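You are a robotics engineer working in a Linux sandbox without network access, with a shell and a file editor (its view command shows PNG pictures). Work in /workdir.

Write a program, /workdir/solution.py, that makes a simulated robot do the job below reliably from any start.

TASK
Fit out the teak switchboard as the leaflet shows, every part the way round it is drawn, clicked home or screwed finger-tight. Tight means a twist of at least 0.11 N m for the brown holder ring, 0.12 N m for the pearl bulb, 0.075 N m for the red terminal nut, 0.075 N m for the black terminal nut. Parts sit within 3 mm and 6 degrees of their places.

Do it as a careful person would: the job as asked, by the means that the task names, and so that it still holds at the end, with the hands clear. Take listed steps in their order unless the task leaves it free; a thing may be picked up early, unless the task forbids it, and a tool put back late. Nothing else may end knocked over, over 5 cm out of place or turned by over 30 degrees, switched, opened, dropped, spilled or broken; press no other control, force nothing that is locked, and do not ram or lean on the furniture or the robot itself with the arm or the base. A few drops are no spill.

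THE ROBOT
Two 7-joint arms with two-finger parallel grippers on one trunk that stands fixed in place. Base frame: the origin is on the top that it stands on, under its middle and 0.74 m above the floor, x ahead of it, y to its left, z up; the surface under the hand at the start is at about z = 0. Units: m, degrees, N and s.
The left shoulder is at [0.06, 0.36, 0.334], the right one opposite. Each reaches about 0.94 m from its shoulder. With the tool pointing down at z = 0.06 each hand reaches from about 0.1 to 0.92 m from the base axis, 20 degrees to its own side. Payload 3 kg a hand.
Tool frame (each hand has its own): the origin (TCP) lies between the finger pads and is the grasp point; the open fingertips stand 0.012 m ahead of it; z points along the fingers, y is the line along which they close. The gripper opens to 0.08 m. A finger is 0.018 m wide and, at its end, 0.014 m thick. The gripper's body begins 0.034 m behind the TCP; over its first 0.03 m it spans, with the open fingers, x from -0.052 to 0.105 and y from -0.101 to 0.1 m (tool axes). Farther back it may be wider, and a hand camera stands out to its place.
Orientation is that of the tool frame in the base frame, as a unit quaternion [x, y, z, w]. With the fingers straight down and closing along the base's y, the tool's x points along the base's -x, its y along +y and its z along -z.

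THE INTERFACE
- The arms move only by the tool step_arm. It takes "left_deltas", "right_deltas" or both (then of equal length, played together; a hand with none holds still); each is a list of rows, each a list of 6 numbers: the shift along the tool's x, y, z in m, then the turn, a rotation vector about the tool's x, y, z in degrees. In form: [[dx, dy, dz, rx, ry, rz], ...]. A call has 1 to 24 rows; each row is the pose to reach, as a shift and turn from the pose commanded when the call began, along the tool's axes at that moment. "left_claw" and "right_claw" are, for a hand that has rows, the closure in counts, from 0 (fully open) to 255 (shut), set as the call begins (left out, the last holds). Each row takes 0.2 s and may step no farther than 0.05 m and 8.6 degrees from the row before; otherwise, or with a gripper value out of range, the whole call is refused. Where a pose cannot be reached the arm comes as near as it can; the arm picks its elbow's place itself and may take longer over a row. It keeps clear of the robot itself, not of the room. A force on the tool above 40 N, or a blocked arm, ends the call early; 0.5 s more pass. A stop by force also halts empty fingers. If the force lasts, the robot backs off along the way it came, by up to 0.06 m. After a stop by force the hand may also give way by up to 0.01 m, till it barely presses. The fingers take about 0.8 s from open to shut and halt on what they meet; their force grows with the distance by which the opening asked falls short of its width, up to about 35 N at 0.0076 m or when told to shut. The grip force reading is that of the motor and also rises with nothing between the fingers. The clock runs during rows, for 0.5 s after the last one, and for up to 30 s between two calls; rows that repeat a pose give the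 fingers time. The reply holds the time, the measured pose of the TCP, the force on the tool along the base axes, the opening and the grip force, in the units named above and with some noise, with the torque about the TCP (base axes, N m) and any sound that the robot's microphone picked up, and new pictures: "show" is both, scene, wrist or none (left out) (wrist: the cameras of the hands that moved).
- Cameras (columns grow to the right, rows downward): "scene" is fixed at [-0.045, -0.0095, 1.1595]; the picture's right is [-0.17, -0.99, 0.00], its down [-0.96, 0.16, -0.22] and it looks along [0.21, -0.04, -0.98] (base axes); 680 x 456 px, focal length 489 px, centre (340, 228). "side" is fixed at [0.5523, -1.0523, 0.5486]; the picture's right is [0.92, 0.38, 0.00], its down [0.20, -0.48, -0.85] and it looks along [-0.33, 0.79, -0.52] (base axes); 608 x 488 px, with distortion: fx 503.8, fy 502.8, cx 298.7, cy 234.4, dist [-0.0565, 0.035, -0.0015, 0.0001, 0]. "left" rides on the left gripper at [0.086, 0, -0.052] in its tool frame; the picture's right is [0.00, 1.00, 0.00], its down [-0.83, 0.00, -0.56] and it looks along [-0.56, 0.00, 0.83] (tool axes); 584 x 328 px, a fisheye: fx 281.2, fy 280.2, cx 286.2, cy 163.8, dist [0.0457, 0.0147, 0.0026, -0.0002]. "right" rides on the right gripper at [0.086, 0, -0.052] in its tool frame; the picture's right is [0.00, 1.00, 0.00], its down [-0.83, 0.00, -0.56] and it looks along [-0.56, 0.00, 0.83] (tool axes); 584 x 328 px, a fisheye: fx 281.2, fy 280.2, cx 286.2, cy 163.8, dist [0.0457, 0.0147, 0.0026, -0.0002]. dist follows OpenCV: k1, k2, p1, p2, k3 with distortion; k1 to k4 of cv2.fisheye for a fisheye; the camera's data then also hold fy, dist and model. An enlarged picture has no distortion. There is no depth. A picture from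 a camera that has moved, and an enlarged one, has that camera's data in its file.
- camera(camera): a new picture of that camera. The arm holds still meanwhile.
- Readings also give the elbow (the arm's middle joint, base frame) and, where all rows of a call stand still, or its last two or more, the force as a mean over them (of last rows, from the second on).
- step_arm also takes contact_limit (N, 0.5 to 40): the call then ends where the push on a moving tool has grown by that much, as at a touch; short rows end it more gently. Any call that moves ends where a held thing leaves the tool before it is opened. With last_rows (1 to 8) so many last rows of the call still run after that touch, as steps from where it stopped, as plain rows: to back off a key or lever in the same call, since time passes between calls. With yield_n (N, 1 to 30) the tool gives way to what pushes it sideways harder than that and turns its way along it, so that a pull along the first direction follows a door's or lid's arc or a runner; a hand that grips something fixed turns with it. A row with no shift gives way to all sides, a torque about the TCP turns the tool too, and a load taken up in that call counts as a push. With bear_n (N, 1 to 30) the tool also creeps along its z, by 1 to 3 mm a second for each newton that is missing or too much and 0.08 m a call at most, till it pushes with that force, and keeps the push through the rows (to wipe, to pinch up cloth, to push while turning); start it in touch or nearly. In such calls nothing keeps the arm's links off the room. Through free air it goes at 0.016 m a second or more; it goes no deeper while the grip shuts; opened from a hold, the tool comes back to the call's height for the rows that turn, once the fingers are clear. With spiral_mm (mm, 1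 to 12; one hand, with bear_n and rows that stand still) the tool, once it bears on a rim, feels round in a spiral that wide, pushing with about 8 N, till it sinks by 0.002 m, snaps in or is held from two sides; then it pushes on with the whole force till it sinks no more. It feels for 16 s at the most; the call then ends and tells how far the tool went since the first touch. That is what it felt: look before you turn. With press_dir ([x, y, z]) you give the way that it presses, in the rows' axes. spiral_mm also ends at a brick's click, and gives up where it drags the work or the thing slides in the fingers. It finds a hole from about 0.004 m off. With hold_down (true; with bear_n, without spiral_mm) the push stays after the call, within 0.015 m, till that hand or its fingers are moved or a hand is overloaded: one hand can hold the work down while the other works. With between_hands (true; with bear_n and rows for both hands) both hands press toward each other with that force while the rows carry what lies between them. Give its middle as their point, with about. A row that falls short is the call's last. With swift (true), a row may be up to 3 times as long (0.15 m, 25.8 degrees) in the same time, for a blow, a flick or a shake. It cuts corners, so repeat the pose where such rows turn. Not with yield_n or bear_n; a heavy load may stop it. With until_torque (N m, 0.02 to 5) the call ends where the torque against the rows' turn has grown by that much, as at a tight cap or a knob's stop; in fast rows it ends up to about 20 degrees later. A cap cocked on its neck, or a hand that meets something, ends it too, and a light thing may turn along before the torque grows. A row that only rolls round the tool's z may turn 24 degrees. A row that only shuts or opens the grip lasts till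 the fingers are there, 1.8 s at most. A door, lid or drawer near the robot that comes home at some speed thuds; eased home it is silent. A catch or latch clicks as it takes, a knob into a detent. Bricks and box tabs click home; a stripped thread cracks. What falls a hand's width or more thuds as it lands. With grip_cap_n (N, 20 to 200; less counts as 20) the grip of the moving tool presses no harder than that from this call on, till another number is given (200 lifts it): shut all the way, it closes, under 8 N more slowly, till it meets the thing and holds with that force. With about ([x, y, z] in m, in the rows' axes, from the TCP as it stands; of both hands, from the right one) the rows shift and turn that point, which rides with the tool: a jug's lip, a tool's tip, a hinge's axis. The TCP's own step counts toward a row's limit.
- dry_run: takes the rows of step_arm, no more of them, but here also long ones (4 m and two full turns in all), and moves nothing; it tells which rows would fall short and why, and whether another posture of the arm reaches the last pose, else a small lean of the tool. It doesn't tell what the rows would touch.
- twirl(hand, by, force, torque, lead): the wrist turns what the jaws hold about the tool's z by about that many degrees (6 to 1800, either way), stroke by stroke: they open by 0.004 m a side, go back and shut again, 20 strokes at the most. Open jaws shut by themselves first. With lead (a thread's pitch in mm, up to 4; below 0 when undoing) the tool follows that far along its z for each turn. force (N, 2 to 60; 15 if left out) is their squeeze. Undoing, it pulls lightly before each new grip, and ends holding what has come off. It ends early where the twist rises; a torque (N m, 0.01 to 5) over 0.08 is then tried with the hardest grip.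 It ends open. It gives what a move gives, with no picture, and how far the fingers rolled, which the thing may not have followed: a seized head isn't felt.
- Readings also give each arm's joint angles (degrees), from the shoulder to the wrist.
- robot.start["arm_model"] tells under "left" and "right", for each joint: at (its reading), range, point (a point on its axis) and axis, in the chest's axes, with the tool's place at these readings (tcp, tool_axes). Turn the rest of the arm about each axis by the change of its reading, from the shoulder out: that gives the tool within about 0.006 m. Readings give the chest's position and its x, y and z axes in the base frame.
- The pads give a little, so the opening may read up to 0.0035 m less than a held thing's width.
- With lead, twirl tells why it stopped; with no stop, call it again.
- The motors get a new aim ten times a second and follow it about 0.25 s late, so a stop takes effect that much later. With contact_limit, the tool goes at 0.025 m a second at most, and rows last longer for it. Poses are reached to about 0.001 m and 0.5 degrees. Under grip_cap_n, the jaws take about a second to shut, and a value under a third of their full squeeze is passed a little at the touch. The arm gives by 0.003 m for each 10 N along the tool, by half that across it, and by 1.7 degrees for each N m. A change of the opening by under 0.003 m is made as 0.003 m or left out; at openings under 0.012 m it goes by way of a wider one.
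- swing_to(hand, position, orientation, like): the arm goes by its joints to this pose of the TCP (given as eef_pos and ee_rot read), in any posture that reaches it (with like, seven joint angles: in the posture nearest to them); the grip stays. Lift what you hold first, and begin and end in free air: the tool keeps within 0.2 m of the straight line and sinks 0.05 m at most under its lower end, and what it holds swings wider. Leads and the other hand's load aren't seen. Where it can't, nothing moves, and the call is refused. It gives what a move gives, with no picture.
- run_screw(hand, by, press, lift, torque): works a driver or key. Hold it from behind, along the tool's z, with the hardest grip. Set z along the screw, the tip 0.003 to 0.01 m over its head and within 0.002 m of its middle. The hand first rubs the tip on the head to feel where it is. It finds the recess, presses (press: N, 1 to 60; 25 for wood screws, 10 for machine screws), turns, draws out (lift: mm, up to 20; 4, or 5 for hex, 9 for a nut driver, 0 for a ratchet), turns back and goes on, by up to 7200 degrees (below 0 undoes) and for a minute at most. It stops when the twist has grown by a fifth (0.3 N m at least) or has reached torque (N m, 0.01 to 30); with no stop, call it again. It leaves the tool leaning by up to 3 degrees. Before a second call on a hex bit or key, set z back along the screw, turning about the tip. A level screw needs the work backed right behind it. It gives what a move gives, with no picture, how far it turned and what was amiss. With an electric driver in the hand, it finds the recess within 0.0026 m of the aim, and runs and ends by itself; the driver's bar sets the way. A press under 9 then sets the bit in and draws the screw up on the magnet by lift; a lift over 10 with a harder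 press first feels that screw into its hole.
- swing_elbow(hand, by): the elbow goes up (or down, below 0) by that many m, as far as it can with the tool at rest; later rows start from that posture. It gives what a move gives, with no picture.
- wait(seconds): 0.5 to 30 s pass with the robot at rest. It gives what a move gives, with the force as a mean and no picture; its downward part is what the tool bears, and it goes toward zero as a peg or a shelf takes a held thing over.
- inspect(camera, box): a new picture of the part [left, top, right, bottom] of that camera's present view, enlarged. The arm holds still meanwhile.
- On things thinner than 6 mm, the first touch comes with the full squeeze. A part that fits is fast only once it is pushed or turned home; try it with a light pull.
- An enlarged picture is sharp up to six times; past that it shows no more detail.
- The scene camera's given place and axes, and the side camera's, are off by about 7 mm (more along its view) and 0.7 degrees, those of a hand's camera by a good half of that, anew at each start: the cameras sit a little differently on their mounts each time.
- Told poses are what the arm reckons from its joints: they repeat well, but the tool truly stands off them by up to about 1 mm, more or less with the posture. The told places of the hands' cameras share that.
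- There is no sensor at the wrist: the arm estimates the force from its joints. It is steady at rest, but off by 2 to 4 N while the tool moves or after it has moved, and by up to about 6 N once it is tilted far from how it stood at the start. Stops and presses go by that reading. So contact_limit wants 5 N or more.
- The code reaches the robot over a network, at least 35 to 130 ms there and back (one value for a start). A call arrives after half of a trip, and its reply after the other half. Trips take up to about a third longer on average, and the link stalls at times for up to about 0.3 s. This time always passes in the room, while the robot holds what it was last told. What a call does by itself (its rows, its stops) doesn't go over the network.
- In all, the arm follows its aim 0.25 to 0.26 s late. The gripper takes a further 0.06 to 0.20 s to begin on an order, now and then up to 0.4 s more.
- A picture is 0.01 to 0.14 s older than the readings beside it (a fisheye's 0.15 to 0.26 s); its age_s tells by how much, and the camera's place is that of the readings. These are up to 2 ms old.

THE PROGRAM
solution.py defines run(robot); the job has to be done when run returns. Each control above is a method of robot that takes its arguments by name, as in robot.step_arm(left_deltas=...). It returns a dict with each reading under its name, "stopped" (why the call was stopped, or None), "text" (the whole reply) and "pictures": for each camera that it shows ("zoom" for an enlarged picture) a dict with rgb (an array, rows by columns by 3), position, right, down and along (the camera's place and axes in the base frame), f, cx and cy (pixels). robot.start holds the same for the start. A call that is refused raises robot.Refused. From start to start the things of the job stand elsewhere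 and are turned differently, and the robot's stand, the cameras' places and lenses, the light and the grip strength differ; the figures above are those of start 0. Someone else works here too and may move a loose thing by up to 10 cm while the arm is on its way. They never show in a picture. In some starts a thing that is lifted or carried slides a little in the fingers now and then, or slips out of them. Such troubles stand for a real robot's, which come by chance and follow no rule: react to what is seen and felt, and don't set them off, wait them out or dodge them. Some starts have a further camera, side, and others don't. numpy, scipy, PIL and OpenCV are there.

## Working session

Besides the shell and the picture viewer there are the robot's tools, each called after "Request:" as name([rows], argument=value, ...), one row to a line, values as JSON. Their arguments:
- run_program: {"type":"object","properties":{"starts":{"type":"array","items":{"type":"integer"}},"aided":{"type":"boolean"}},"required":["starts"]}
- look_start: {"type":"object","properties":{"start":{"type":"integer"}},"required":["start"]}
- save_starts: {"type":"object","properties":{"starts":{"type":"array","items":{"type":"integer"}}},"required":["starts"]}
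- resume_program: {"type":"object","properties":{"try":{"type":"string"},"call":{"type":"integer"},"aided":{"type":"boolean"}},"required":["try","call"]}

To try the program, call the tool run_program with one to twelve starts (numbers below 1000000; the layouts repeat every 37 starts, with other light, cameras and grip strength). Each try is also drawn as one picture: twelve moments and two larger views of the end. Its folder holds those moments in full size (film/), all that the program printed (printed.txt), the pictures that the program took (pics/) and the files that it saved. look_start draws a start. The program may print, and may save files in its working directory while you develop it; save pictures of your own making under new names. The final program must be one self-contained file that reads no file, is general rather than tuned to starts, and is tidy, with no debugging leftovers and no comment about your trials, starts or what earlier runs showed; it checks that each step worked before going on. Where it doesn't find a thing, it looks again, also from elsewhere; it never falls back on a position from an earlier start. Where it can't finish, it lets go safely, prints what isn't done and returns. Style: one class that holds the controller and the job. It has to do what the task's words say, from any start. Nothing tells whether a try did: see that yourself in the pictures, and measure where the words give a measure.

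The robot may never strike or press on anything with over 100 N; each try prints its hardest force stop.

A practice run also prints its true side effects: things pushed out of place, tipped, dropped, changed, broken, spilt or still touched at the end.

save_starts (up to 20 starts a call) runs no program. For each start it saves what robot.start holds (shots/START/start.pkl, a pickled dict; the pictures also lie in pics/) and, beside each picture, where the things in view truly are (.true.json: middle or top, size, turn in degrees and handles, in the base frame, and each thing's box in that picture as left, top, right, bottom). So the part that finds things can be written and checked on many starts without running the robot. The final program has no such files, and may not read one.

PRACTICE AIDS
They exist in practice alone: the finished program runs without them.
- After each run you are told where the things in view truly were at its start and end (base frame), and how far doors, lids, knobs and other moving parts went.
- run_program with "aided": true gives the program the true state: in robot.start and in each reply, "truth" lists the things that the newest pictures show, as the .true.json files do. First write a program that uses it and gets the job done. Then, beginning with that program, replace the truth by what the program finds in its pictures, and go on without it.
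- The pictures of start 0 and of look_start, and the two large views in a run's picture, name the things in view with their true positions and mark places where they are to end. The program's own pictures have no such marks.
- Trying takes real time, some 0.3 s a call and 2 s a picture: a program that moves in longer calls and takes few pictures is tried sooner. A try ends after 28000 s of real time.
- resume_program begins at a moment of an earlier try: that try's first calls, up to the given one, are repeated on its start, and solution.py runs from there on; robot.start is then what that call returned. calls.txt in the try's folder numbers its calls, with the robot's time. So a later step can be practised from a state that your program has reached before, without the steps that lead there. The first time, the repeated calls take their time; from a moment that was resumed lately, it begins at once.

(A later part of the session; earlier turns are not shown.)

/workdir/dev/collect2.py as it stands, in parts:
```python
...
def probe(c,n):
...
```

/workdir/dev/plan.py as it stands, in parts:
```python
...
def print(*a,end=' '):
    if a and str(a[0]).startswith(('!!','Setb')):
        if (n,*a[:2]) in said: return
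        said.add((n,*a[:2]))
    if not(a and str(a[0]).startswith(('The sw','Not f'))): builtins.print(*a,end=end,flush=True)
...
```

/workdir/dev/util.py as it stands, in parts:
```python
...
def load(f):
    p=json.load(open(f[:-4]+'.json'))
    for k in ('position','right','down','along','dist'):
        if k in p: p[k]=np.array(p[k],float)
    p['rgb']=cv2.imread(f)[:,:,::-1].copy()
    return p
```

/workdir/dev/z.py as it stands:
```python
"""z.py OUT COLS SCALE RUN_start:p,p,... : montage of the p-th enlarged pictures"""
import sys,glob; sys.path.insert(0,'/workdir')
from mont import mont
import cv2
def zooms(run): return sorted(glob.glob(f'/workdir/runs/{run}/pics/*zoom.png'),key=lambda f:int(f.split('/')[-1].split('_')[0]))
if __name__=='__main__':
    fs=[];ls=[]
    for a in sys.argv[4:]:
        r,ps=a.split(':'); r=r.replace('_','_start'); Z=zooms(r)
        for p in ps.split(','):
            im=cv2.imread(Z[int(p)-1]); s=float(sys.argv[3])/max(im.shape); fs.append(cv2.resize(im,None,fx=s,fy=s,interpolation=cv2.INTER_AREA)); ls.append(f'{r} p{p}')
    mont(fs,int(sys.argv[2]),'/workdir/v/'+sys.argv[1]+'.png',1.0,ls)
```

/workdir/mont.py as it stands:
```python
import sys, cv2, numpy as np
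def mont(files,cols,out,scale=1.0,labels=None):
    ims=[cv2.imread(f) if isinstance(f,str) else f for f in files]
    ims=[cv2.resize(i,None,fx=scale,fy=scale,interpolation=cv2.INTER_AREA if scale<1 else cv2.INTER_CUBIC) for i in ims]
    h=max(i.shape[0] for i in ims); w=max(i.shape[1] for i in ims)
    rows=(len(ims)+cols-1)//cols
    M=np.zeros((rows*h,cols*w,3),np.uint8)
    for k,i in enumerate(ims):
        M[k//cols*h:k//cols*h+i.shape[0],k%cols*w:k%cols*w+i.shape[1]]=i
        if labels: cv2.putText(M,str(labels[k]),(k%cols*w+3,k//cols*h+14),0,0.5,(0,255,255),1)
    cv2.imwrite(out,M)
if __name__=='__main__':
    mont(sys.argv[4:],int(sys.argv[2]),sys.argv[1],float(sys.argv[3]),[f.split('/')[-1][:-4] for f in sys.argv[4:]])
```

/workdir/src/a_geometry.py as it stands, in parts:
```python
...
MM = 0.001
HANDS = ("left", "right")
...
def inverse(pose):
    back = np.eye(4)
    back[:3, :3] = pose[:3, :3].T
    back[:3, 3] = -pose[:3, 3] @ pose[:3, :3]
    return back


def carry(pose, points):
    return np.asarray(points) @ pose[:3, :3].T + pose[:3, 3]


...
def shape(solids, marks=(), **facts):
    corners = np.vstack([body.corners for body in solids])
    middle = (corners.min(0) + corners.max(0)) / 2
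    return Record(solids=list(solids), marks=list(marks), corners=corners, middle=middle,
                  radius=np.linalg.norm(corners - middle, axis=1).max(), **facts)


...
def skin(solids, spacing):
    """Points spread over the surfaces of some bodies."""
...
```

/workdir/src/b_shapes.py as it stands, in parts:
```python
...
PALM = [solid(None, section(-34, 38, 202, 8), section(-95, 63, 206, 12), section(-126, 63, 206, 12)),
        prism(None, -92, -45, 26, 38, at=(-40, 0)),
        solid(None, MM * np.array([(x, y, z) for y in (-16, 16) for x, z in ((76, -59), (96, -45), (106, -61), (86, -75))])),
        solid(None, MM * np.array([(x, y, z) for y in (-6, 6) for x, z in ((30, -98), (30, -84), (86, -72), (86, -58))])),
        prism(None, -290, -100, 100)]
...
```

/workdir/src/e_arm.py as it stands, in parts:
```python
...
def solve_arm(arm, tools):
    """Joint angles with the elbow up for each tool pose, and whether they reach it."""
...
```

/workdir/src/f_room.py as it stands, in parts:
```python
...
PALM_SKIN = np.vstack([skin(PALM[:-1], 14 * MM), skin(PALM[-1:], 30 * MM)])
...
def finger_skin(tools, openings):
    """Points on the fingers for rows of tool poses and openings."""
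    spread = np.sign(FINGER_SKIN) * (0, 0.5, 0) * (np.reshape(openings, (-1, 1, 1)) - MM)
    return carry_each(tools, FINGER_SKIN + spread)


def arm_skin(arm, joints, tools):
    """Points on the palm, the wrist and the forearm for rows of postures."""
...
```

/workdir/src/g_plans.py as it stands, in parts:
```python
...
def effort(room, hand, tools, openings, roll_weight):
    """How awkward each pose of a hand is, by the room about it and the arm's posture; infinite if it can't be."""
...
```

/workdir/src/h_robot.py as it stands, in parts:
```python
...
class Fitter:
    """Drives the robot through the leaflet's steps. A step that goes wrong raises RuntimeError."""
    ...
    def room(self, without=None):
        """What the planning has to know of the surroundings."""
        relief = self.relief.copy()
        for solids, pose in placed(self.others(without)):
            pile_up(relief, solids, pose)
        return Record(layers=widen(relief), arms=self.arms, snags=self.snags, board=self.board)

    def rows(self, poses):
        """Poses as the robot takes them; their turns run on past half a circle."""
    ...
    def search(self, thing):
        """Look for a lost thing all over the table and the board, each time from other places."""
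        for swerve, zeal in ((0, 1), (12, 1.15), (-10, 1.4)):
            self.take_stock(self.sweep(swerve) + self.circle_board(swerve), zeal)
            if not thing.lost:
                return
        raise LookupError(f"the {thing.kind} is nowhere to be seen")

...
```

Request:
run_program(starts=[60,50], aided=true)

```text
start 60: the program ran to its end; ended at 145 s after 508 calls; force stops 0; side effects: none; picture: runs/022_start60/film.png
truly, at the start (base frame, m): red switch module middle [0.175, 0.278, 0.018], turned -22.0 degrees; white switch module middle [0.455, 0.201, 0.018], turned -20.0 degrees; green switch module middle [0.408, -0.09, 0.018], turned 62.0 degrees; speed regulator middle [0.504, -0.397, 0.022], turned -27.0 degrees; black regulator knob middle [0.227, -0.314, 0.008], turned 5.0 degrees; three-pin outlet module middle [0.346, -0.569, 0.017], turned -161.0 degrees; yellow plug-in tester middle [0.409, -0.305, 0.02], turned 152.0 degrees; orange pilot light middle [0.132, 0.206, 0.019], turned 53.0 degrees; blue pilot light middle [0.195, 0.15, 0.019], turned 90.0 degrees; porcelain fuse carrier middle [0.145, 0.069, 0.018], turned 91.0 degrees; porcelain fuse carrier middle [0.084, -0.14, 0.018], turned 155.0 degrees; brown holder ring middle [0.296, 0.203, 0.008], turned -52.0 degrees; pearl bulb middle [0.381, 0.022, 0.037], turned -127.0 degrees; red terminal nut middle [0.406, -0.505, 0.008], turned -153.0 degrees; black terminal nut middle [0.387, -0.261, 0.008], turned -175.0 degrees; grey test capacitor middle [0.236, -0.494, 0.025], turned -176.0 degrees
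truly, at the end (base frame, m): red switch module middle [0.175, 0.278, 0.018], turned -22.0 degrees; white switch module middle [0.455, 0.201, 0.018], turned -20.0 degrees; green switch module middle [0.408, -0.09, 0.018], turned 62.0 degrees; speed regulator middle [0.504, -0.397, 0.022], turned -27.0 degrees; black regulator knob middle [0.227, -0.314, 0.008], turned 5.0 degrees; three-pin outlet module middle [0.346, -0.569, 0.017], turned -161.0 degrees; yellow plug-in tester middle [0.409, -0.305, 0.02], turned 152.0 degrees; orange pilot light middle [0.132, 0.206, 0.019], turned 53.0 degrees; blue pilot light middle [0.195, 0.15, 0.019], turned 90.0 degrees; porcelain fuse carrier middle [0.145, 0.069, 0.018], turned 91.0 degrees; porcelain fuse carrier middle [0.084, -0.14, 0.018], turned 155.0 degrees; brown holder ring middle [0.296, 0.203, 0.008], turned -52.0 degrees; pearl bulb middle [0.381, 0.022, 0.037], turned -127.0 degrees; red terminal nut middle [0.406, -0.505, 0.008], turned -153.0 degrees; black terminal nut middle [0.387, -0.261, 0.008], turned -175.0 degrees; grey test capacitor middle [0.236, -0.494, 0.025], turned -176.0 degrees
485 420.2682330608368

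start 50: the program ran to its end; ended at 154 s after 465 calls; force stops 0; side effects: none; picture: runs/022_start50/film.png
truly, at the start (base frame, m): red switch module middle [0.112, 0.036, 0.018], turned 116.0 degrees; white switch module middle [0.024, 0.186, 0.018], turned 139.0 degrees; green switch module middle [0.578, -0.016, 0.018], turned -135.0 degrees; speed regulator middle [0.373, -0.557, 0.022], turned -106.0 degrees; black regulator knob middle [0.419, -0.358, 0.008], turned -149.0 degrees; three-pin outlet module middle [0.286, -0.563, 0.017], turned 86.0 degrees; yellow plug-in tester middle [0.262, -0.483, 0.02], turned 16.0 degrees; orange pilot light middle [0.237, -0.108, 0.019], turned 33.0 degrees; blue pilot light middle [0.249, 0.012, 0.019], turned 136.0 degrees; porcelain fuse carrier middle [0.104, -0.054, 0.018], turned -37.0 degrees; porcelain fuse carrier middle [0.44, -0.052, 0.018], turned 59.0 degrees; brown holder ring middle [0.484, 0.244, 0.008], turned 18.0 degrees; pearl bulb middle [0.285, 0.23, 0.037], turned -68.0 degrees; red terminal nut middle [0.455, -0.544, 0.008], turned 160.0 degrees; black terminal nut middle [0.222, -0.251, 0.008], turned 0.0 degrees; grey test capacitor middle [0.334, -0.42, 0.025], turned 82.0 degrees
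truly, at the end (base frame, m): red switch module middle [0.112, 0.036, 0.018], turned 116.0 degrees; white switch module middle [0.024, 0.186, 0.018], turned 139.0 degrees; green switch module middle [0.578, -0.016, 0.018], turned -135.0 degrees; speed regulator middle [0.373, -0.557, 0.022], turned -106.0 degrees; black regulator knob middle [0.419, -0.358, 0.008], turned -149.0 degrees; three-pin outlet module middle [0.286, -0.563, 0.017], turned 86.0 degrees; yellow plug-in tester middle [0.262, -0.483, 0.02], turned 16.0 degrees; orange pilot light middle [0.237, -0.108, 0.019], turned 33.0 degrees; blue pilot light middle [0.249, 0.012, 0.019], turned 136.0 degrees; porcelain fuse carrier middle [0.104, -0.054, 0.018], turned -37.0 degrees; porcelain fuse carrier middle [0.44, -0.052, 0.018], turned 59.0 degrees; brown holder ring middle [0.484, 0.244, 0.008], turned 18.0 degrees; pearl bulb middle [0.285, 0.23, 0.037], turned -68.0 degrees; red terminal nut middle [0.455, -0.544, 0.008], turned 160.0 degrees; black terminal nut middle [0.222, -0.251, 0.008], turned 0.0 degrees; grey test capacitor middle [0.334, -0.42, 0.025], turned 82.0 degrees
442 420.165319442749
```

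```bash
cd /workdir; cat > /tmp/t6.py <<'E'
exec(open('/workdir/dev/rep.py').read())
F=Fitter(Stub); D=sum((pickle.load(open(f,'rb')) for f in glob.glob('/workdir/runs/022*/probe.pkl')),[])
def gaps(hand,g,which):
    a=F.arms[hand]; j=solve_arm(a,g[None])[0]; A=arm_skin(a,j,g[None])[0]; n=len(PALM_SKIN); n0=len(skin(PALM[:-1],14*MM))
    solids,pose=F.fixtures[which]; out=[]
    for P in(finger_skin(g[None],.03)[0],A[:n0],A[n0:n],A[n:]):
        Q=carry(inverse(pose),P); out.append([1e3*(Q@b.planes[:,:3].T+b.planes[:,3]).max(1).min() for b in solids])
    return np.array(out)
R={}
wide=F.room()
for hand,w,g,n,text in D:
    m=re.search(r'short by ([\d.]+) m and ([\d.]+)',text); rows=re.search(r'short: row ([\d, ]+)',text)
    first=int(rows[1].split(',')[0])-n if rows else 1
    why=re.search(r'\(row \d+: (.*?);',text)
    key='trunk' if w==0 else 'own' if HANDS[w-1]==hand else 'other'
    R.setdefault(key,[]).append((gaps(hand,g,w),float(m[1])*1e3 if m else 0,first,why and why[1],effort(wide,hand,g[None],np.array([.03]),0)[0]<np.inf,np.linalg.norm((g[:3,3]-F.fixtures[w][1][:3,3])[:2])))
import collections
for k,L in R.items():
    print(k,len(L),collections.Counter(l[3] for l in L)); G=np.array([l[0] for l in L]); ok=np.array([l[1]==0 for l in L]); W=np.array([l[4] for l in L]); r=np.array([l[5] for l in L])
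    print(' planner ok',W.sum(),'of them real',(W&ok).sum(),'; real but not planner',(ok&~W).sum(),'min r real',np.sort(r[ok])[:6],'planner',np.sort(r[ok&W])[:4])
    print(' min gaps among feasible (fingers,palm,flange,balls x solids)\n',G[ok].min(0).round()); m=G.min((1,2))
    for lo in range(0,45,5): s=(m>=lo)&(m<lo+5); print(f'  {lo}:{ok[s].sum()}/{s.sum()}',end='')
    print()
pickle.dump(R,open('/tmp/R.pkl','wb'))
E
OMP_NUM_THREADS=1 python /tmp/t6.py
```

```text
own 310 Counter({None: 173, "the arm would meet the robot's body": 105, 'the arm would meet the other arm': 31, 'joint 4 at its end (1 is at the shoulder)': 1})
 planner ok 130 of them real 115 ; real but not planner 58 min r real [0.25 0.26 0.26 0.27 0.27 0.28] planner [0.26 0.26 0.27 0.27]
 min gaps among feasible (fingers,palm,flange,balls x solids)
 [[135. 120. 143. 103.]
 [ 69.  55.  74.  45.]
 [124.  96. 128. 104.]
 [ 83.  77.  67. 142.]]
  0:0/0  5:0/0  10:0/0  15:0/0  20:0/0  25:0/0  30:0/0  35:0/0  40:0/0
other 309 Counter({None: 233, "the arm would meet the robot's body": 73, 'joint 2, 4 at its end (1 is at the shoulder)': 2, 'the arm would meet the other arm': 1})
 planner ok 191 of them real 183 ; real but not planner 50 min r real [0.24 0.25 0.25 0.26 0.26 0.26] planner [0.24 0.26 0.26 0.26]
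 min gaps among feasible (fingers,palm,flange,balls x solids)
 [[127. 111. 133. 102.]
 [ 61.  35.  60.  51.]
 [ 64.  48.  42.  75.]
 [108.  81.  85. 150.]]
  0:0/0  5:0/0  10:0/0  15:0/0  20:0/1  25:0/1  30:1/1  35:2/2  40:2/3
trunk 308 Counter({"the arm would meet the robot's body": 140, None: 136, 'the arm would meet the other arm': 32})
 planner ok 153 of them real 115 ; real but not planner 21 min r real [0.21 0.21 0.22 0.22 0.22 0.22] planner [0.22 0.22 0.23 0.24]
 min gaps among feasible (fingers,palm,flange,balls x solids)
 [[109. 127. 132.]
 [ 34.  33.  38.]
 [ 56.  30.  11.]
 [ 53.   4.   5.]]
  0:1/2  5:1/1  10:1/3  15:2/8  20:3/7  25:2/5  30:1/7  35:2/5  40:0/3
```

```bash
cd /workdir; sed -i "s/^    m=re.search(r'short by/    w=(w-1)%3; m=re.search(r'short by/" /tmp/t6.py; OMP_NUM_THREADS=1 python /tmp/t6.py; cat > /tmp/t7.py <<'E'
import pickle,numpy as np
R=pickle.load(open('/tmp/R.pkl','rb'))
for k,L in R.items():
    G=np.array([l[0] for l in L]); ok=np.array([l[1]==0 for l in L]); first=np.array([l[2] for l in L]); sh=np.array([l[1] for l in L])
    print(k,'first short row rel. to last',np.unique(first,return_counts=True))
    keep=(first>=-1); G=G[keep]; ok=ok[keep]; sh=sh[keep]; X=G.reshape(len(G),-1); alive=np.ones(len(X),bool)
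    for it in range(3):
        best=max((((X[:,i]<t)&alive&~ok).sum()-((X[:,i]<t)&alive&ok).sum(),i,t) for i in range(X.shape[1]) for t in range(0,70))
        _,i,t=best; s=(X[:,i]<t)&alive; print('  ',['fingers','palm','flange','balls'][i//G.shape[2]],'solid',i%G.shape[2],'<',t,'bad',(s&~ok).sum(),'good',(s&ok).sum()); alive&=~s
    print('   rest',(alive&ok).sum(),'/',alive.sum())
E
python /tmp/t7.py
```

```text
trunk 311 Counter({None: 263, "the arm would meet the robot's body": 40, 'the arm would meet the other arm': 5, 'joint 2, 4 at its end (1 is at the shoulder)': 2, 'joint 4 at its end (1 is at the shoulder)': 1})
 planner ok 173 of them real 170 ; real but not planner 93 min r real [0.07 0.07 0.07 0.07 0.07 0.07] planner [0.07 0.07 0.08 0.08]
 min gaps among feasible (fingers,palm,flange,balls x solids)
 [[  8.  10.  29.]
 [  7.  -1.   2.]
 [ 60.   1.   4.]
 [107.  51.   1.]]
  0:37/62  5:40/48  10:38/41  15:34/35  20:32/33  25:29/29  30:17/19  35:14/14  40:8/8
own 308 Counter({None: 203, "the arm would meet the robot's body": 105})
 planner ok 194 of them real 175 ; real but not planner 28 min r real [0.12 0.12 0.12 0.12 0.12 0.12] planner [0.12 0.12 0.12 0.12]
 min gaps among feasible (fingers,palm,flange,balls x solids)
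 [[ 20.  14.  28.   5.]
 [ 24.  15.  26.  21.]
 [ 90.  68.  91.  76.]
 [ 79.  62.  51. 140.]]
  0:1/10  5:1/18  10:2/27  15:9/30  20:13/26  25:10/21  30:30/39  35:37/37  40:39/39
other 308 Counter({"the arm would meet the robot's body": 173, None: 76, 'the arm would meet the other arm': 59})
 planner ok 107 of them real 68 ; real but not planner 8 min r real [0.12 0.13 0.13 0.13 0.13 0.13] planner [0.12 0.13 0.13 0.13]
 min gaps among feasible (fingers,palm,flange,balls x solids)
 [[ 32.  34.  40.  22.]
 [ 34.  27.  36.  38.]
 [ 51.  36.  49.  91.]
 [ 70.  64.  12. 131.]]
  0:0/28  5:0/55  10:2/41  15:1/29  20:3/40  25:2/29  30:15/29  35:13/13  40:10/10
trunk first short row rel. to last (array([-6, -5, -4, -3, -2,  0,  1]), array([  2,   2,   4,   1,   2,  37, 263]))
   fingers solid 0 < 9 bad 32 good 1
   balls solid 1 < 51 bad 1 good 0
   fingers solid 2 < 28 bad 1 good 0
   rest 262 / 265
own first short row rel. to last (array([-1,  0,  1]), array([  1, 104, 203]))
   palm solid 2 < 33 bad 95 good 12
   palm solid 0 < 31 bad 4 good 3
   balls solid 3 < 69 bad 0 good 0
   rest 188 / 194
other first short row rel. to last (array([-6, -5, -4, -3, -2, -1,  0,  1]), array([ 7, 26, 21,  2, 14, 78, 84, 76]))
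   palm solid 2 < 39 bad 161 good 2
   fingers solid 2 < 40 bad 1 good 0
   balls solid 3 < 69 bad 0 good 0
   rest 74 / 74
```

```bash
cd /workdir; wc -l src/*.py; cat build.sh; ls runs | tail -30
```

```text
  170 src/a_geometry.py
  213 src/b_shapes.py
  167 src/c_edges.py
   86 src/d_board.py
  243 src/d_parts.py
   50 src/e_arm.py
  120 src/f_room.py
  172 src/g_plans.py
  671 src/h_robot.py
 1892 total
#!/bin/sh
# build.sh [extra files]: src/*.py (+ dev harness) -> solution.py
cd /workdir; python - "$@" <<'P'
import glob,sys
open('solution.py','w').write('\n\n\n'.join(open(f).read().strip('\n') for f in sorted(glob.glob('src/*.py'))+sys.argv[1:])+'\n')
P
python -m py_compile solution.py && wc -l solution.py
016_start9
017_start12
018_start10
019_start10
019_start11
019_start14
019_start16
019_start17
019_start19
019_start21
019_start22
019_start23
019_start24
019_start25
019_start26
020_start11
021_start50
021_start52
021_start55
021_start57
021_start60
021_start64
021_start65
021_start66
021_start67
021_start70
021_start72
021_start73
022_start50
022_start60
```

```bash
cd /workdir; sed -n 1,420p src/h_robot.py
```

```text
# ---------------------------------------------------------------- the controller and the job

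MOUNT = shift(0.086, 0, -0.052) @ turn(y=-34.25) @ turn(z=90)   # a hand's camera in its tool frame
SIGHT = turn(y=-26)[:3, 2]              # the middle of what that camera sees past the fingers
# Where a hand looks over the table from: its bearing and distance from its shoulder, and its tilt.
LOOKOUTS = ((-65, 0.33, 26), (-42, 0.47, 12), (-8, 0.47, 12), (0, 0.33, 26), (30, 0.47, 12), (65, 0.33, 26))
PARKED = (120, 0.42, 12)                # turned this far, a shoulder leaves the other hand most room
LOOKOUT_HEIGHT = 0.38
WIDE_OPEN = 0.0805
ATTEMPTS = 16                           # for each part


def placed(things):
    return [(SHAPES[thing.kind].solids, thing.pose) for thing in things if thing.pose is not None]


class Fitter:
    """Drives the robot through the leaflet's steps. A step that goes wrong raises RuntimeError."""

    def __init__(self, robot):
        self.robot = robot
        self.readings = robot.start
        self.arms = {hand: read_arm(robot.start["arm_model"][hand], robot.start["chest position"]) for hand in HANDS}
        self.board = self.fixtures = self.relief = None
        self.draw_map()
        # For each camera: the error of its mount, the colour it gives to grey and where it sees the board.
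        self.eyes = {hand: Record(error=np.eye(4), grey=np.ones(3), board=None) for hand in HANDS}
        # A thing that is `tumbled` may be any way up; one that is `loose` may lean on something.
        unknown = Record(pose=None, lost=True, fitted=False, tumbled=False, loose=0.0, seat=None)
        self.parts = [amended(unknown, kind=seat.kind, seat=seat, tumbled=seat.kind == "tester") for seat in SEATS]
        self.round_rest = amended(unknown, kind="round rest")
        self.things = [*self.parts, self.round_rest, amended(unknown, kind="square rest")]
        self.mirages = []                               # sightings that a close look did not bear out
        self.snags = {hand: [] for hand in HANDS}       # poses of a hand that did not work out
        self.hand = HANDS[0]                            # the hand at work; the other one is parked
        self.bound_for = None                           # the grasp or set-down that it is making for
        self.load = None
        self.sounds = ""                                # what has been heard since a part was offered to its seat

    # ------------------------------------------------------------ moving

    def call(self, control, **arguments):
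        try:
            reply = getattr(self.robot, control)(**arguments)
        except self.robot.Refused as refusal:
            raise RuntimeError(f"{control} was refused: {refusal}") from None
        if "left_eef_pos" in reply:
            self.readings = reply
        self.sounds += "".join(re.findall(r"heard:(.*)", reply["text"])).replace("click", "snap")
        return reply

    @property
    def tool(self):
        pose = shift(*self.readings[self.hand + "_eef_pos"])
        pose[:3, :3] = Rotation.from_quat(self.readings[self.hand + "_ee_rot"]).as_matrix()
        return pose

    @property
    def opening(self):
        return self.readings[self.hand + "_grip_width"]

    @property
    def clicked(self):
        return self.sounds.count("snap") > self.sounds.count("pop")

    def others(self, thing):
        return [other for other in self.things if other is not thing]

    def draw_map(self, leaflet=None):
        """Note what stands fast: the robot and, once the leaflet is found, the bench with all on it."""
        self.fixtures = [(TRUNK, UPRIGHT)] + [(ARM_FOOT, shift(*arm.shoulder[:2])) for arm in self.arms.values()]
        self.relief = np.zeros(MAP_CELLS, np.float32)
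        for solids, pose in self.fixtures:
            pile_up(self.relief, solids, pose, 5 * MM if solids is TRUNK else 20 * MM)
        if leaflet is not None:
            self.fixtures += [(BOARD.solids, self.board), (LEAFLET.solids, leaflet)]
            for solids, pose in (*self.fixtures[-2:], (BESIDE_TABLE, self.board), ([BEHIND_LEAFLET], leaflet)):
                pile_up(self.relief, solids, pose, 3 * MM if pose is leaflet else 0)

    def room(self, without=None):
        """What the planning has to know of the surroundings."""
        relief = self.relief.copy()
        for solids, pose in placed(self.others(without)):
            pile_up(relief, solids, pose)
        return Record(layers=widen(relief), arms=self.arms, snags=self.snags, board=self.board)

    def rows(self, poses):
        """Poses as the robot takes them; their turns run on past half a circle."""
        rows, swing = [], np.zeros(3)
        for change in inverse(self.tool) @ np.array(poses):
            least = rotation_vector(change)
            swing = least + 360 * unit(least) * round((swing - least) @ unit(least) / 360)
            rows.append([*change[:3, 3].tolist(), *swing.tolist()])
        return {self.hand + "_deltas": rows}

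    def shortfall(self, poses):
        """By how much the working hand would miss some poses on a way through them; a degree counts as a millimetre."""
        poses = poses[::-1][::1 + len(poses) // 24][::-1]
        text = self.call("dry_run", **self.rows(poses))["text"]
        return max((float(length) + MM * float(angle) + MM
                    for length, angle in re.findall(r"short by ([\d.]+) m and ([\d.]+)", text)), default=0.0)

    def step(self, poses, opening=None, **options):
        """One call that takes the hand through some poses."""
        if opening is not None:
            options[self.hand + "_claw"] = int(np.clip(round(255 * (1 - opening / WIDE_OPEN)), 0, 255))
        return self.call("step_arm", **self.rows(poses), **options)

    def follow(self, poses, goal, **options):
        """Go through some poses and come to rest at a goal. Only a touch that was asked for may end that early."""
        poses = [*poses, goal, goal]
        for first in range(0, len(poses) - 1, 23):
            piece = poses[first:first + 24]
            stopped = self.step(piece, **options)["stopped"]
            self.check_load()
            if stopped and "contact_limit" in options:
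                return
            if stopped or not close(self.tool, piece[-1], 0.012, 3):
                raise RuntimeError(f"the {self.hand} hand did not get through: {stopped or 'it fell short'}")

    def slide(self, goal, stride=0.02, **options):
        self.follow(paced(np.array([self.tool, goal]), stride), goal, **options)

    def feel(self, goal, by_way_of=None):
        """Go gently toward a pose till something is touched; returns the distance that is left."""
        corner = self.tool if by_way_of is None else by_way_of
        self.follow(paced(np.array([self.tool, corner, goal]), 3.5 * MM), goal, contact_limit=7)
        return apart(self.tool, goal)[0]

    def travel(self, goal, floor=0.0, opening=None):
        cargo = np.zeros((0, 3))
        if self.load:
            cargo = carry(inverse(self.load.grasp), skin(SHAPES[self.load.thing.kind].solids, 0.012))
        tried = {}
        for rows in routes(self.room(), self.hand, self.tool, goal, max(self.opening, opening or 0), cargo, floor):
            tried.setdefault(self.shortfall(rows), rows)
            if 0 in tried:
                break
        if not tried:
            raise RuntimeError(f"the {self.hand} hand has no free way")
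        self.follow(tried[min(tried)], goal, opening=opening)

    def lookout(self, bearing, distance, tilt):
        shoulder = self.arms[self.hand].shoulder
        return (shift(*shoulder[:2], LOOKOUT_HEIGHT) @ turn(z=np.sign(shoulder[1]) * bearing)
                @ shift(distance) @ turn(y=tilt) @ DOWN)

    def posture(self, pose):
        return solve_arm(self.arms[self.hand], pose[None])[0][0]

    def twisted(self):
        """Whether the arm has strayed from the posture with the elbow up, which the planning counts on."""
        return np.abs(self.posture(self.tool) - self.readings[self.hand + "_joint angles"]).max() > 25

    def take_post(self, post, floor=0.2, opening=None):
        """Take the hand to a pose high in free air, and untwist the arm there."""
        for stuck in (False, True):
            with contextlib.suppress(RuntimeError):
                if stuck:
                    self.call("swing_elbow", hand=self.hand, by=0.4)
                    self.slide(shift(z=max(0, 0.22 - self.tool[2, 3])) @ self.tool)
                if opening or not close(self.tool, post, 0.02, 5):
                    self.travel(post, floor, opening)
                break
        with contextlib.suppress(RuntimeError):
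            if self.tool[2, 3] > 0.18 and (self.twisted() or not close(self.tool, post, 0.02, 5)):
                self.call("swing_to", hand=self.hand, position=post[:3, 3].tolist(), like=self.posture(post).tolist(),
                          orientation=Rotation.from_matrix(post[:3, :3]).as_quat().tolist())
        if not close(self.tool, post, 0.02, 5):
            raise RuntimeError(f"the {self.hand} hand does not get into free air")

    def face(self, pose):
        """Take the hand to a lookout that lies toward a pose."""
        shoulder = self.arms[self.hand].shoulder
        bearing = np.sign(shoulder[1]) * np.degrees(np.arctan2(*(pose[:3, 3] - shoulder)[1::-1]))
        self.take_post(self.lookout(np.clip(bearing, -42, 42), 0.45, 12), LOOKOUT_HEIGHT if self.board is None else 0.2)

    def park(self):
        if not close(self.tool, self.lookout(*PARKED), 0.02, 5):
            self.face(self.tool)
            self.take_post(self.lookout(*PARKED), LOOKOUT_HEIGHT)

    def use(self, hand):
        if hand != self.hand:
            self.park()
            self.hand = hand

    def hover(self, thing, way):
        """Bring an empty hand to where it looks at a thing before taking it."""
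        self.use(way.hand)
        grasp = thing.pose @ way.grasp
        if self.tool[2, 3] > 0.3 or (self.twisted() and not close(self.tool, grasp, 0.15, 180)):
            self.face(grasp)
        self.bound_for = grasp
        if not close(self.tool, withdrawn(grasp, HOVER), 0.004, 3):
            self.travel(withdrawn(grasp, HOVER), opening=way.opening)

    def back_off(self):
        """Rise from where the hand has worked, no farther than to where it looked from."""
        worked, self.bound_for = self.bound_for, None
        if worked is not None and close(self.tool, worked, HOVER - 0.01, 181):
            self.slide(withdrawn(self.tool, min(HOVER - apart(self.tool, worked)[0], 0.05)), 0.012)

        self.step([self.tool], opening)

    def check_load(self):
        if self.load and self.opening < 0.005:
            thing, self.load = self.load.thing, None
            thing.lost = thing.tumbled = True
            self.bound_for = None
            raise RuntimeError(f"the {thing.kind} slipped out of the fingers")

    def let_go(self, pose, gap):
        """Open the fingers and leave the load at a pose."""
        load, self.load = self.load, None
        load.thing.pose, load.thing.loose = pose, 0.0
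        self.set_grip(load.width + 2 * gap)

    # ------------------------------------------------------------ looking

    def look(self, point, radius):
        """An enlarged picture, by the working hand's camera, of what lies about a point."""
        lens = self.robot.start["pictures"][self.hand]
        size = np.array(lens["rgb"].shape[1::-1])
        ray = carry(inverse(self.tool @ MOUNT), point)
        middle = np.clip((lens["cx"], lens["cy"]) + lens["f"] * unit(ray[:2]) * np.arccos(unit(ray)[2]), 40, size - 40)
        half = np.minimum(lens["f"] * np.arctan(radius / np.linalg.norm(ray)), np.minimum(middle, size - middle))
        box = [int(edge) for edge in (*middle - half, *middle + half)]
        view = make_view(self.call("inspect", camera=self.hand, box=box)["pictures"]["zoom"])
        view.eye, view.fingers = self.eyes[self.hand], [(fingers(self.opening), self.tool)]
        view.pose = view.told @ view.eye.error
        return view

    def cargo(self):
        return [(SHAPES[self.load.thing.kind].solids, self.tool @ inverse(self.load.grasp))] if self.load else []

    def sweep(self, swerve):
        """Pictures of the whole table by both hands; swerve turns their lookouts aside."""
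        views = []
        for hand in (self.hand, *set(HANDS) - {self.hand}):
            self.use(hand)
            for bearing, distance, tilt in LOOKOUTS:
                self.take_post(self.lookout(bearing + swerve, distance, tilt), LOOKOUT_HEIGHT, WIDE_OPEN)
                views.append(self.look(carry(self.tool, MOUNT[:3, 3] + SIGHT), 0.6))
        return views

    def circle_board(self, swerve):
        """Pictures of the board by the working hand, from all the sides that it can get to."""
        arm, middle, views = self.arms[self.hand], self.board[:3, 3], []
        bearing = np.degrees(np.arctan2(*(middle - arm.shoulder)[1::-1]))
        for roll, tilt in ((50, 15), (-20, 26), (-90, 5), (-160, 0)):
            ways = [Record(hand=self.hand, opening=WIDE_OPEN, cost=(abs(rolled) + abs(tilted)) / 10,
                           grasp=turn(z=bearing - arm.sense * (roll + rolled + swerve)) @ turn(y=tilt + tilted)
                           @ DOWN @ shift(*-(MOUNT[:3, 3] + 0.27 * SIGHT)))
                    for rolled in range(-30, 31, 15) for tilted in range(-30, 31, 10)]
            for way in possible(self.room(), ways, shift(*middle))[:1]:
                self.travel(shift(*middle) @ way.grasp, 0.2)
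                views.append(self.look(middle, 0.15))
        return views

    def get_bearings(self, swerve):
        """Find the board and the leaflet, learn how the cameras sit, and find the parts."""
        for self.hand in sorted(HANDS, key=lambda hand: -self.readings[hand + "_eef_pos"][2]):
            self.park()
        views = self.sweep(swerve)
        board, support = find_board(views)
        if support < 0.35:
            raise RuntimeError("the board is not to be seen")
        self.board = board
        self.draw_map(find_leaflet(views, board))
        for hand in HANDS:
            self.use(hand)
            eye, nearer = self.eyes[hand], self.circle_board(swerve)
            views += nearer
            eye.board, eye.error, support = calibrate(
                [view for view in views if view.eye is eye and glimpse(view, board[:3, 3])[1]], board)
            if support < 0.6 or not nearer:
                raise RuntimeError(f"the {hand} camera does not show the board clearly")
        self.board = between(*(eye.board for eye in self.eyes.values()), [0.5])[0]
        for view in views:
            view.pose = view.told @ view.eye.error
        self.draw_map(find_leaflet(views, self.board))
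        for eye in self.eyes.values():
            grey = np.median(np.vstack([self.see_table(view) for view in views if view.eye is eye]), 0)
            eye.grey = grey / grey.mean()
        self.take_stock(views, zeal=1)

    def see_table(self, view):
        """Mark where a view shows the table; returns the colours there."""
        view.depth = depth_of(view, self.fixtures + view.fingers + self.cargo())
        view.table = depth_of(view, [([TABLE], self.board)]) < view.depth
        return cv2.resize(view.rgb, view.table.shape[::-1], interpolation=cv2.INTER_AREA)[view.table]

    def take_stock(self, views, zeal=0.85):
        """Check the loose things that some views should show, and look in them for those that are lost.

        zeal scales the merit of each sighting; from 1 on, the search takes in the unlikely places too.
        """
        for view in views:
            self.see_table(view)
            study(view, view.table, view.eye.grey)
        for thing in self.things:
            if thing.pose is not None and not thing.fitted:
                clear = [amended(view, depth=np.minimum(view.depth, depth_of(view, placed(self.others(thing)))))
                         for view in views if glimpse(view, middle_of(thing))[1]]
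                if any(share_shown(view, SHAPES[thing.kind], thing.pose) > 0.9 for view in clear):
                    thing.lost = fit_resting(clear, SHAPES[thing.kind], thing.pose)[1] < 0.3 or (thing.lost and zeal >= 1)
        lost = [thing for thing in self.things if thing.lost]
        for thing, one in zip(lost, self.hunt(views, lost, zeal)):
            if one:
                thing.pose, thing.loose, thing.lost = one.pose, one.loose, False
                thing.tumbled |= lean(one.pose) > 20

    def hunt(self, views, lost, zeal):
        """A sighting, or None, for each lost thing: standing, else lying, else leaning, else on the board."""
        found, chosen = [], [None] * len(lost)
        for stage, enough in enumerate((1, 1, 0.7, 0.55)[:4 if zeal >= 1 else 2]):
            settled = [one and (one.merit > enough * max(zeal, 1) or not thing.tumbled) for thing, one in zip(lost, chosen)]
            kinds = {thing.kind for thing, sure in zip(lost, settled) if not sure and (thing.seat or stage == 0)}
            known = [thing for thing in self.things if not thing.lost] + list(itertools.compress(chosen, settled))
            for view in views if kinds else []:
                ground = view.table if stage < 3 else depth_of(view, [(BOARD.solids, self.board)]) < FAR
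                view.unexplained = cv2.resize(np.float32(ground & (depth_of(view, placed(known)) == FAR)), tuple(view.size // 2))
            for kind in sorted(kinds):
                for form, stances in guises(SHAPES[kind], stage):
                    for one in sightings(views, form, stances, 10 * (stage > 1)):
                        one.kind = kind
                        one.merit *= self.credit(one, known) * zeal * (0.9 if one.loose else 1)
                        found.append(one)
            chosen = share_out(found, [thing.kind for thing in lost])
        return chosen

    def credit(self, one, known):
        """How far to believe a sighting: not at all inside something else, and less where one has misled."""
        middle, form = middle_of(one), SHAPES[one.kind]
        core = carry(one.pose, (form.middle + skin(form.solids, 8 * MM)) / 2)
        inside = core[:, 2] < 0
        for solids, pose in self.fixtures + placed(other for other in known if (one.kind, other.kind) != ("bulb", "round rest")):
            for body in solids:
                inside |= (carry(inverse(pose), core) @ body.planes[:, :3].T + body.planes[:, 3]).max(1) < 2 * MM
        if inside.mean() > 0.15:
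            return 0.0
        return 0.7 ** sum(mirage.kind == one.kind and np.linalg.norm(middle_of(mirage) - middle) < 0.01
                          and mirage.pose[:3, 2] @ one.pose[:3, 2] > 0.9 for mirage in self.mirages)

    def doubt(self, thing):
        self.mirages.append(amended(thing))
        thing.lost = True

    def search(self, thing):
        """Look for a lost thing all over the table and the board, each time from other places."""
        for swerve, zeal in ((0, 1), (12, 1.15), (-10, 1.4)):
            self.take_stock(self.sweep(swerve) + self.circle_board(swerve), zeal)
            if not thing.lost:
                return
        raise LookupError(f"the {thing.kind} is nowhere to be seen")

    def look_at(self, thing):
        view = self.look(middle_of(thing), SHAPES[thing.kind].radius + 0.02)
        view.depth = depth_of(view, self.fixtures + view.fingers + self.cargo() + placed(self.others(thing)))
        view.blocked = share_shown(view, SHAPES[thing.kind], thing.pose) < 0.5
        return view

    def measure(self, thing, views, changes=()):
        """Measure where a thing rests; changes are turns of it that might suit the views better."""
        form = SHAPES[thing.kind]

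        def fitted(pose, trust):
            pose, support = fit_resting(views, form, pose, (5, 4, 3, 2, 1.2, 1), thing.loose)
            edges = sum(len(outline(view, form, inverse(view.pose) @ pose, MM)[0]) for view in views)
            return max(support + trust - 0.55, 0) * edges + support, pose, support

        fits = [fitted(thing.pose, 0.015)]
        fits += [fitted(turned_over(amended(thing, pose=fits[0][1]), change), 0) for change in changes]
        if changes and max(fit[2] for fit in fits) < 0.75:
            fits += [fitted(pose, -0.05) for pose in poses_at(thing)]
        _, pose, support = max(fits, key=lambda fit: fit[0])
        if support < 0.42:
            self.doubt(thing)
            raise RuntimeError(f"the {thing.kind} is not where it seemed to be")
        thing.pose = pose

    def tell_apart(self, thing, view):
        """The two square modules look alike from afar, but only the outlet has deep black holes."""
        twins = {part.kind: part for part in self.parts if part.kind in ("regulator", "outlet") and not part.fitted}
        if len(twins) == 2 and thing.kind in twins and lean(thing.pose) < 20:
            if (read_ink(view, SHAPES["outlet"], thing.pose)[1] > 0.45) != (thing.kind == "outlet"):
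                for part, other in zip(twins.values(), [amended(twin) for twin in reversed(twins.values())]):
                    part.pose, part.lost, part.tumbled, part.loose = other.pose, other.lost, other.tumbled, other.loose
                self.bound_for = None
                raise RuntimeError("the regulator and the outlet were taken for each other")

    def examine(self, thing):
        """From above a thing, see that it is still there and which way up and round it is. Returns the view."""
        form, expected = SHAPES[thing.kind], middle_of(thing)
        self.take_stock([self.look(expected, 0.18)])
        if np.linalg.norm(middle_of(thing) - expected) > 0.015:
            raise RuntimeError(f"the {thing.kind} has moved")
        changes = [turn(y=flip) @ turn(z=spin) for flip in (0, 180) for spin in range(0, form.alike or 90, 90)]
        for again in (False, True):
            if again:
                self.travel(shift(z=0.02) @ self.tool @ shift(x=-0.04))
            view = self.look_at(thing)
            if view.blocked:
                continue
            self.measure(thing, [view], changes[1:] if thing.tumbled else ())
            thing.lost = False
            self.tell_apart(thing, view)
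            if not len(form.ink):
                return view
            pose, clearness = read_ink(view, form, thing.pose)
            if clearness > 0.06 and (form.alike or lean(pose) < 20):
                thing.pose = turned_over(thing, inverse(thing.pose) @ pose)
                self.measure(thing, [view])
            if clearness > 0.06 or lean(pose) > 20:
                return view
        if thing.tumbled and view.blocked:
            self.doubt(thing)
        elif thing.tumbled:
```

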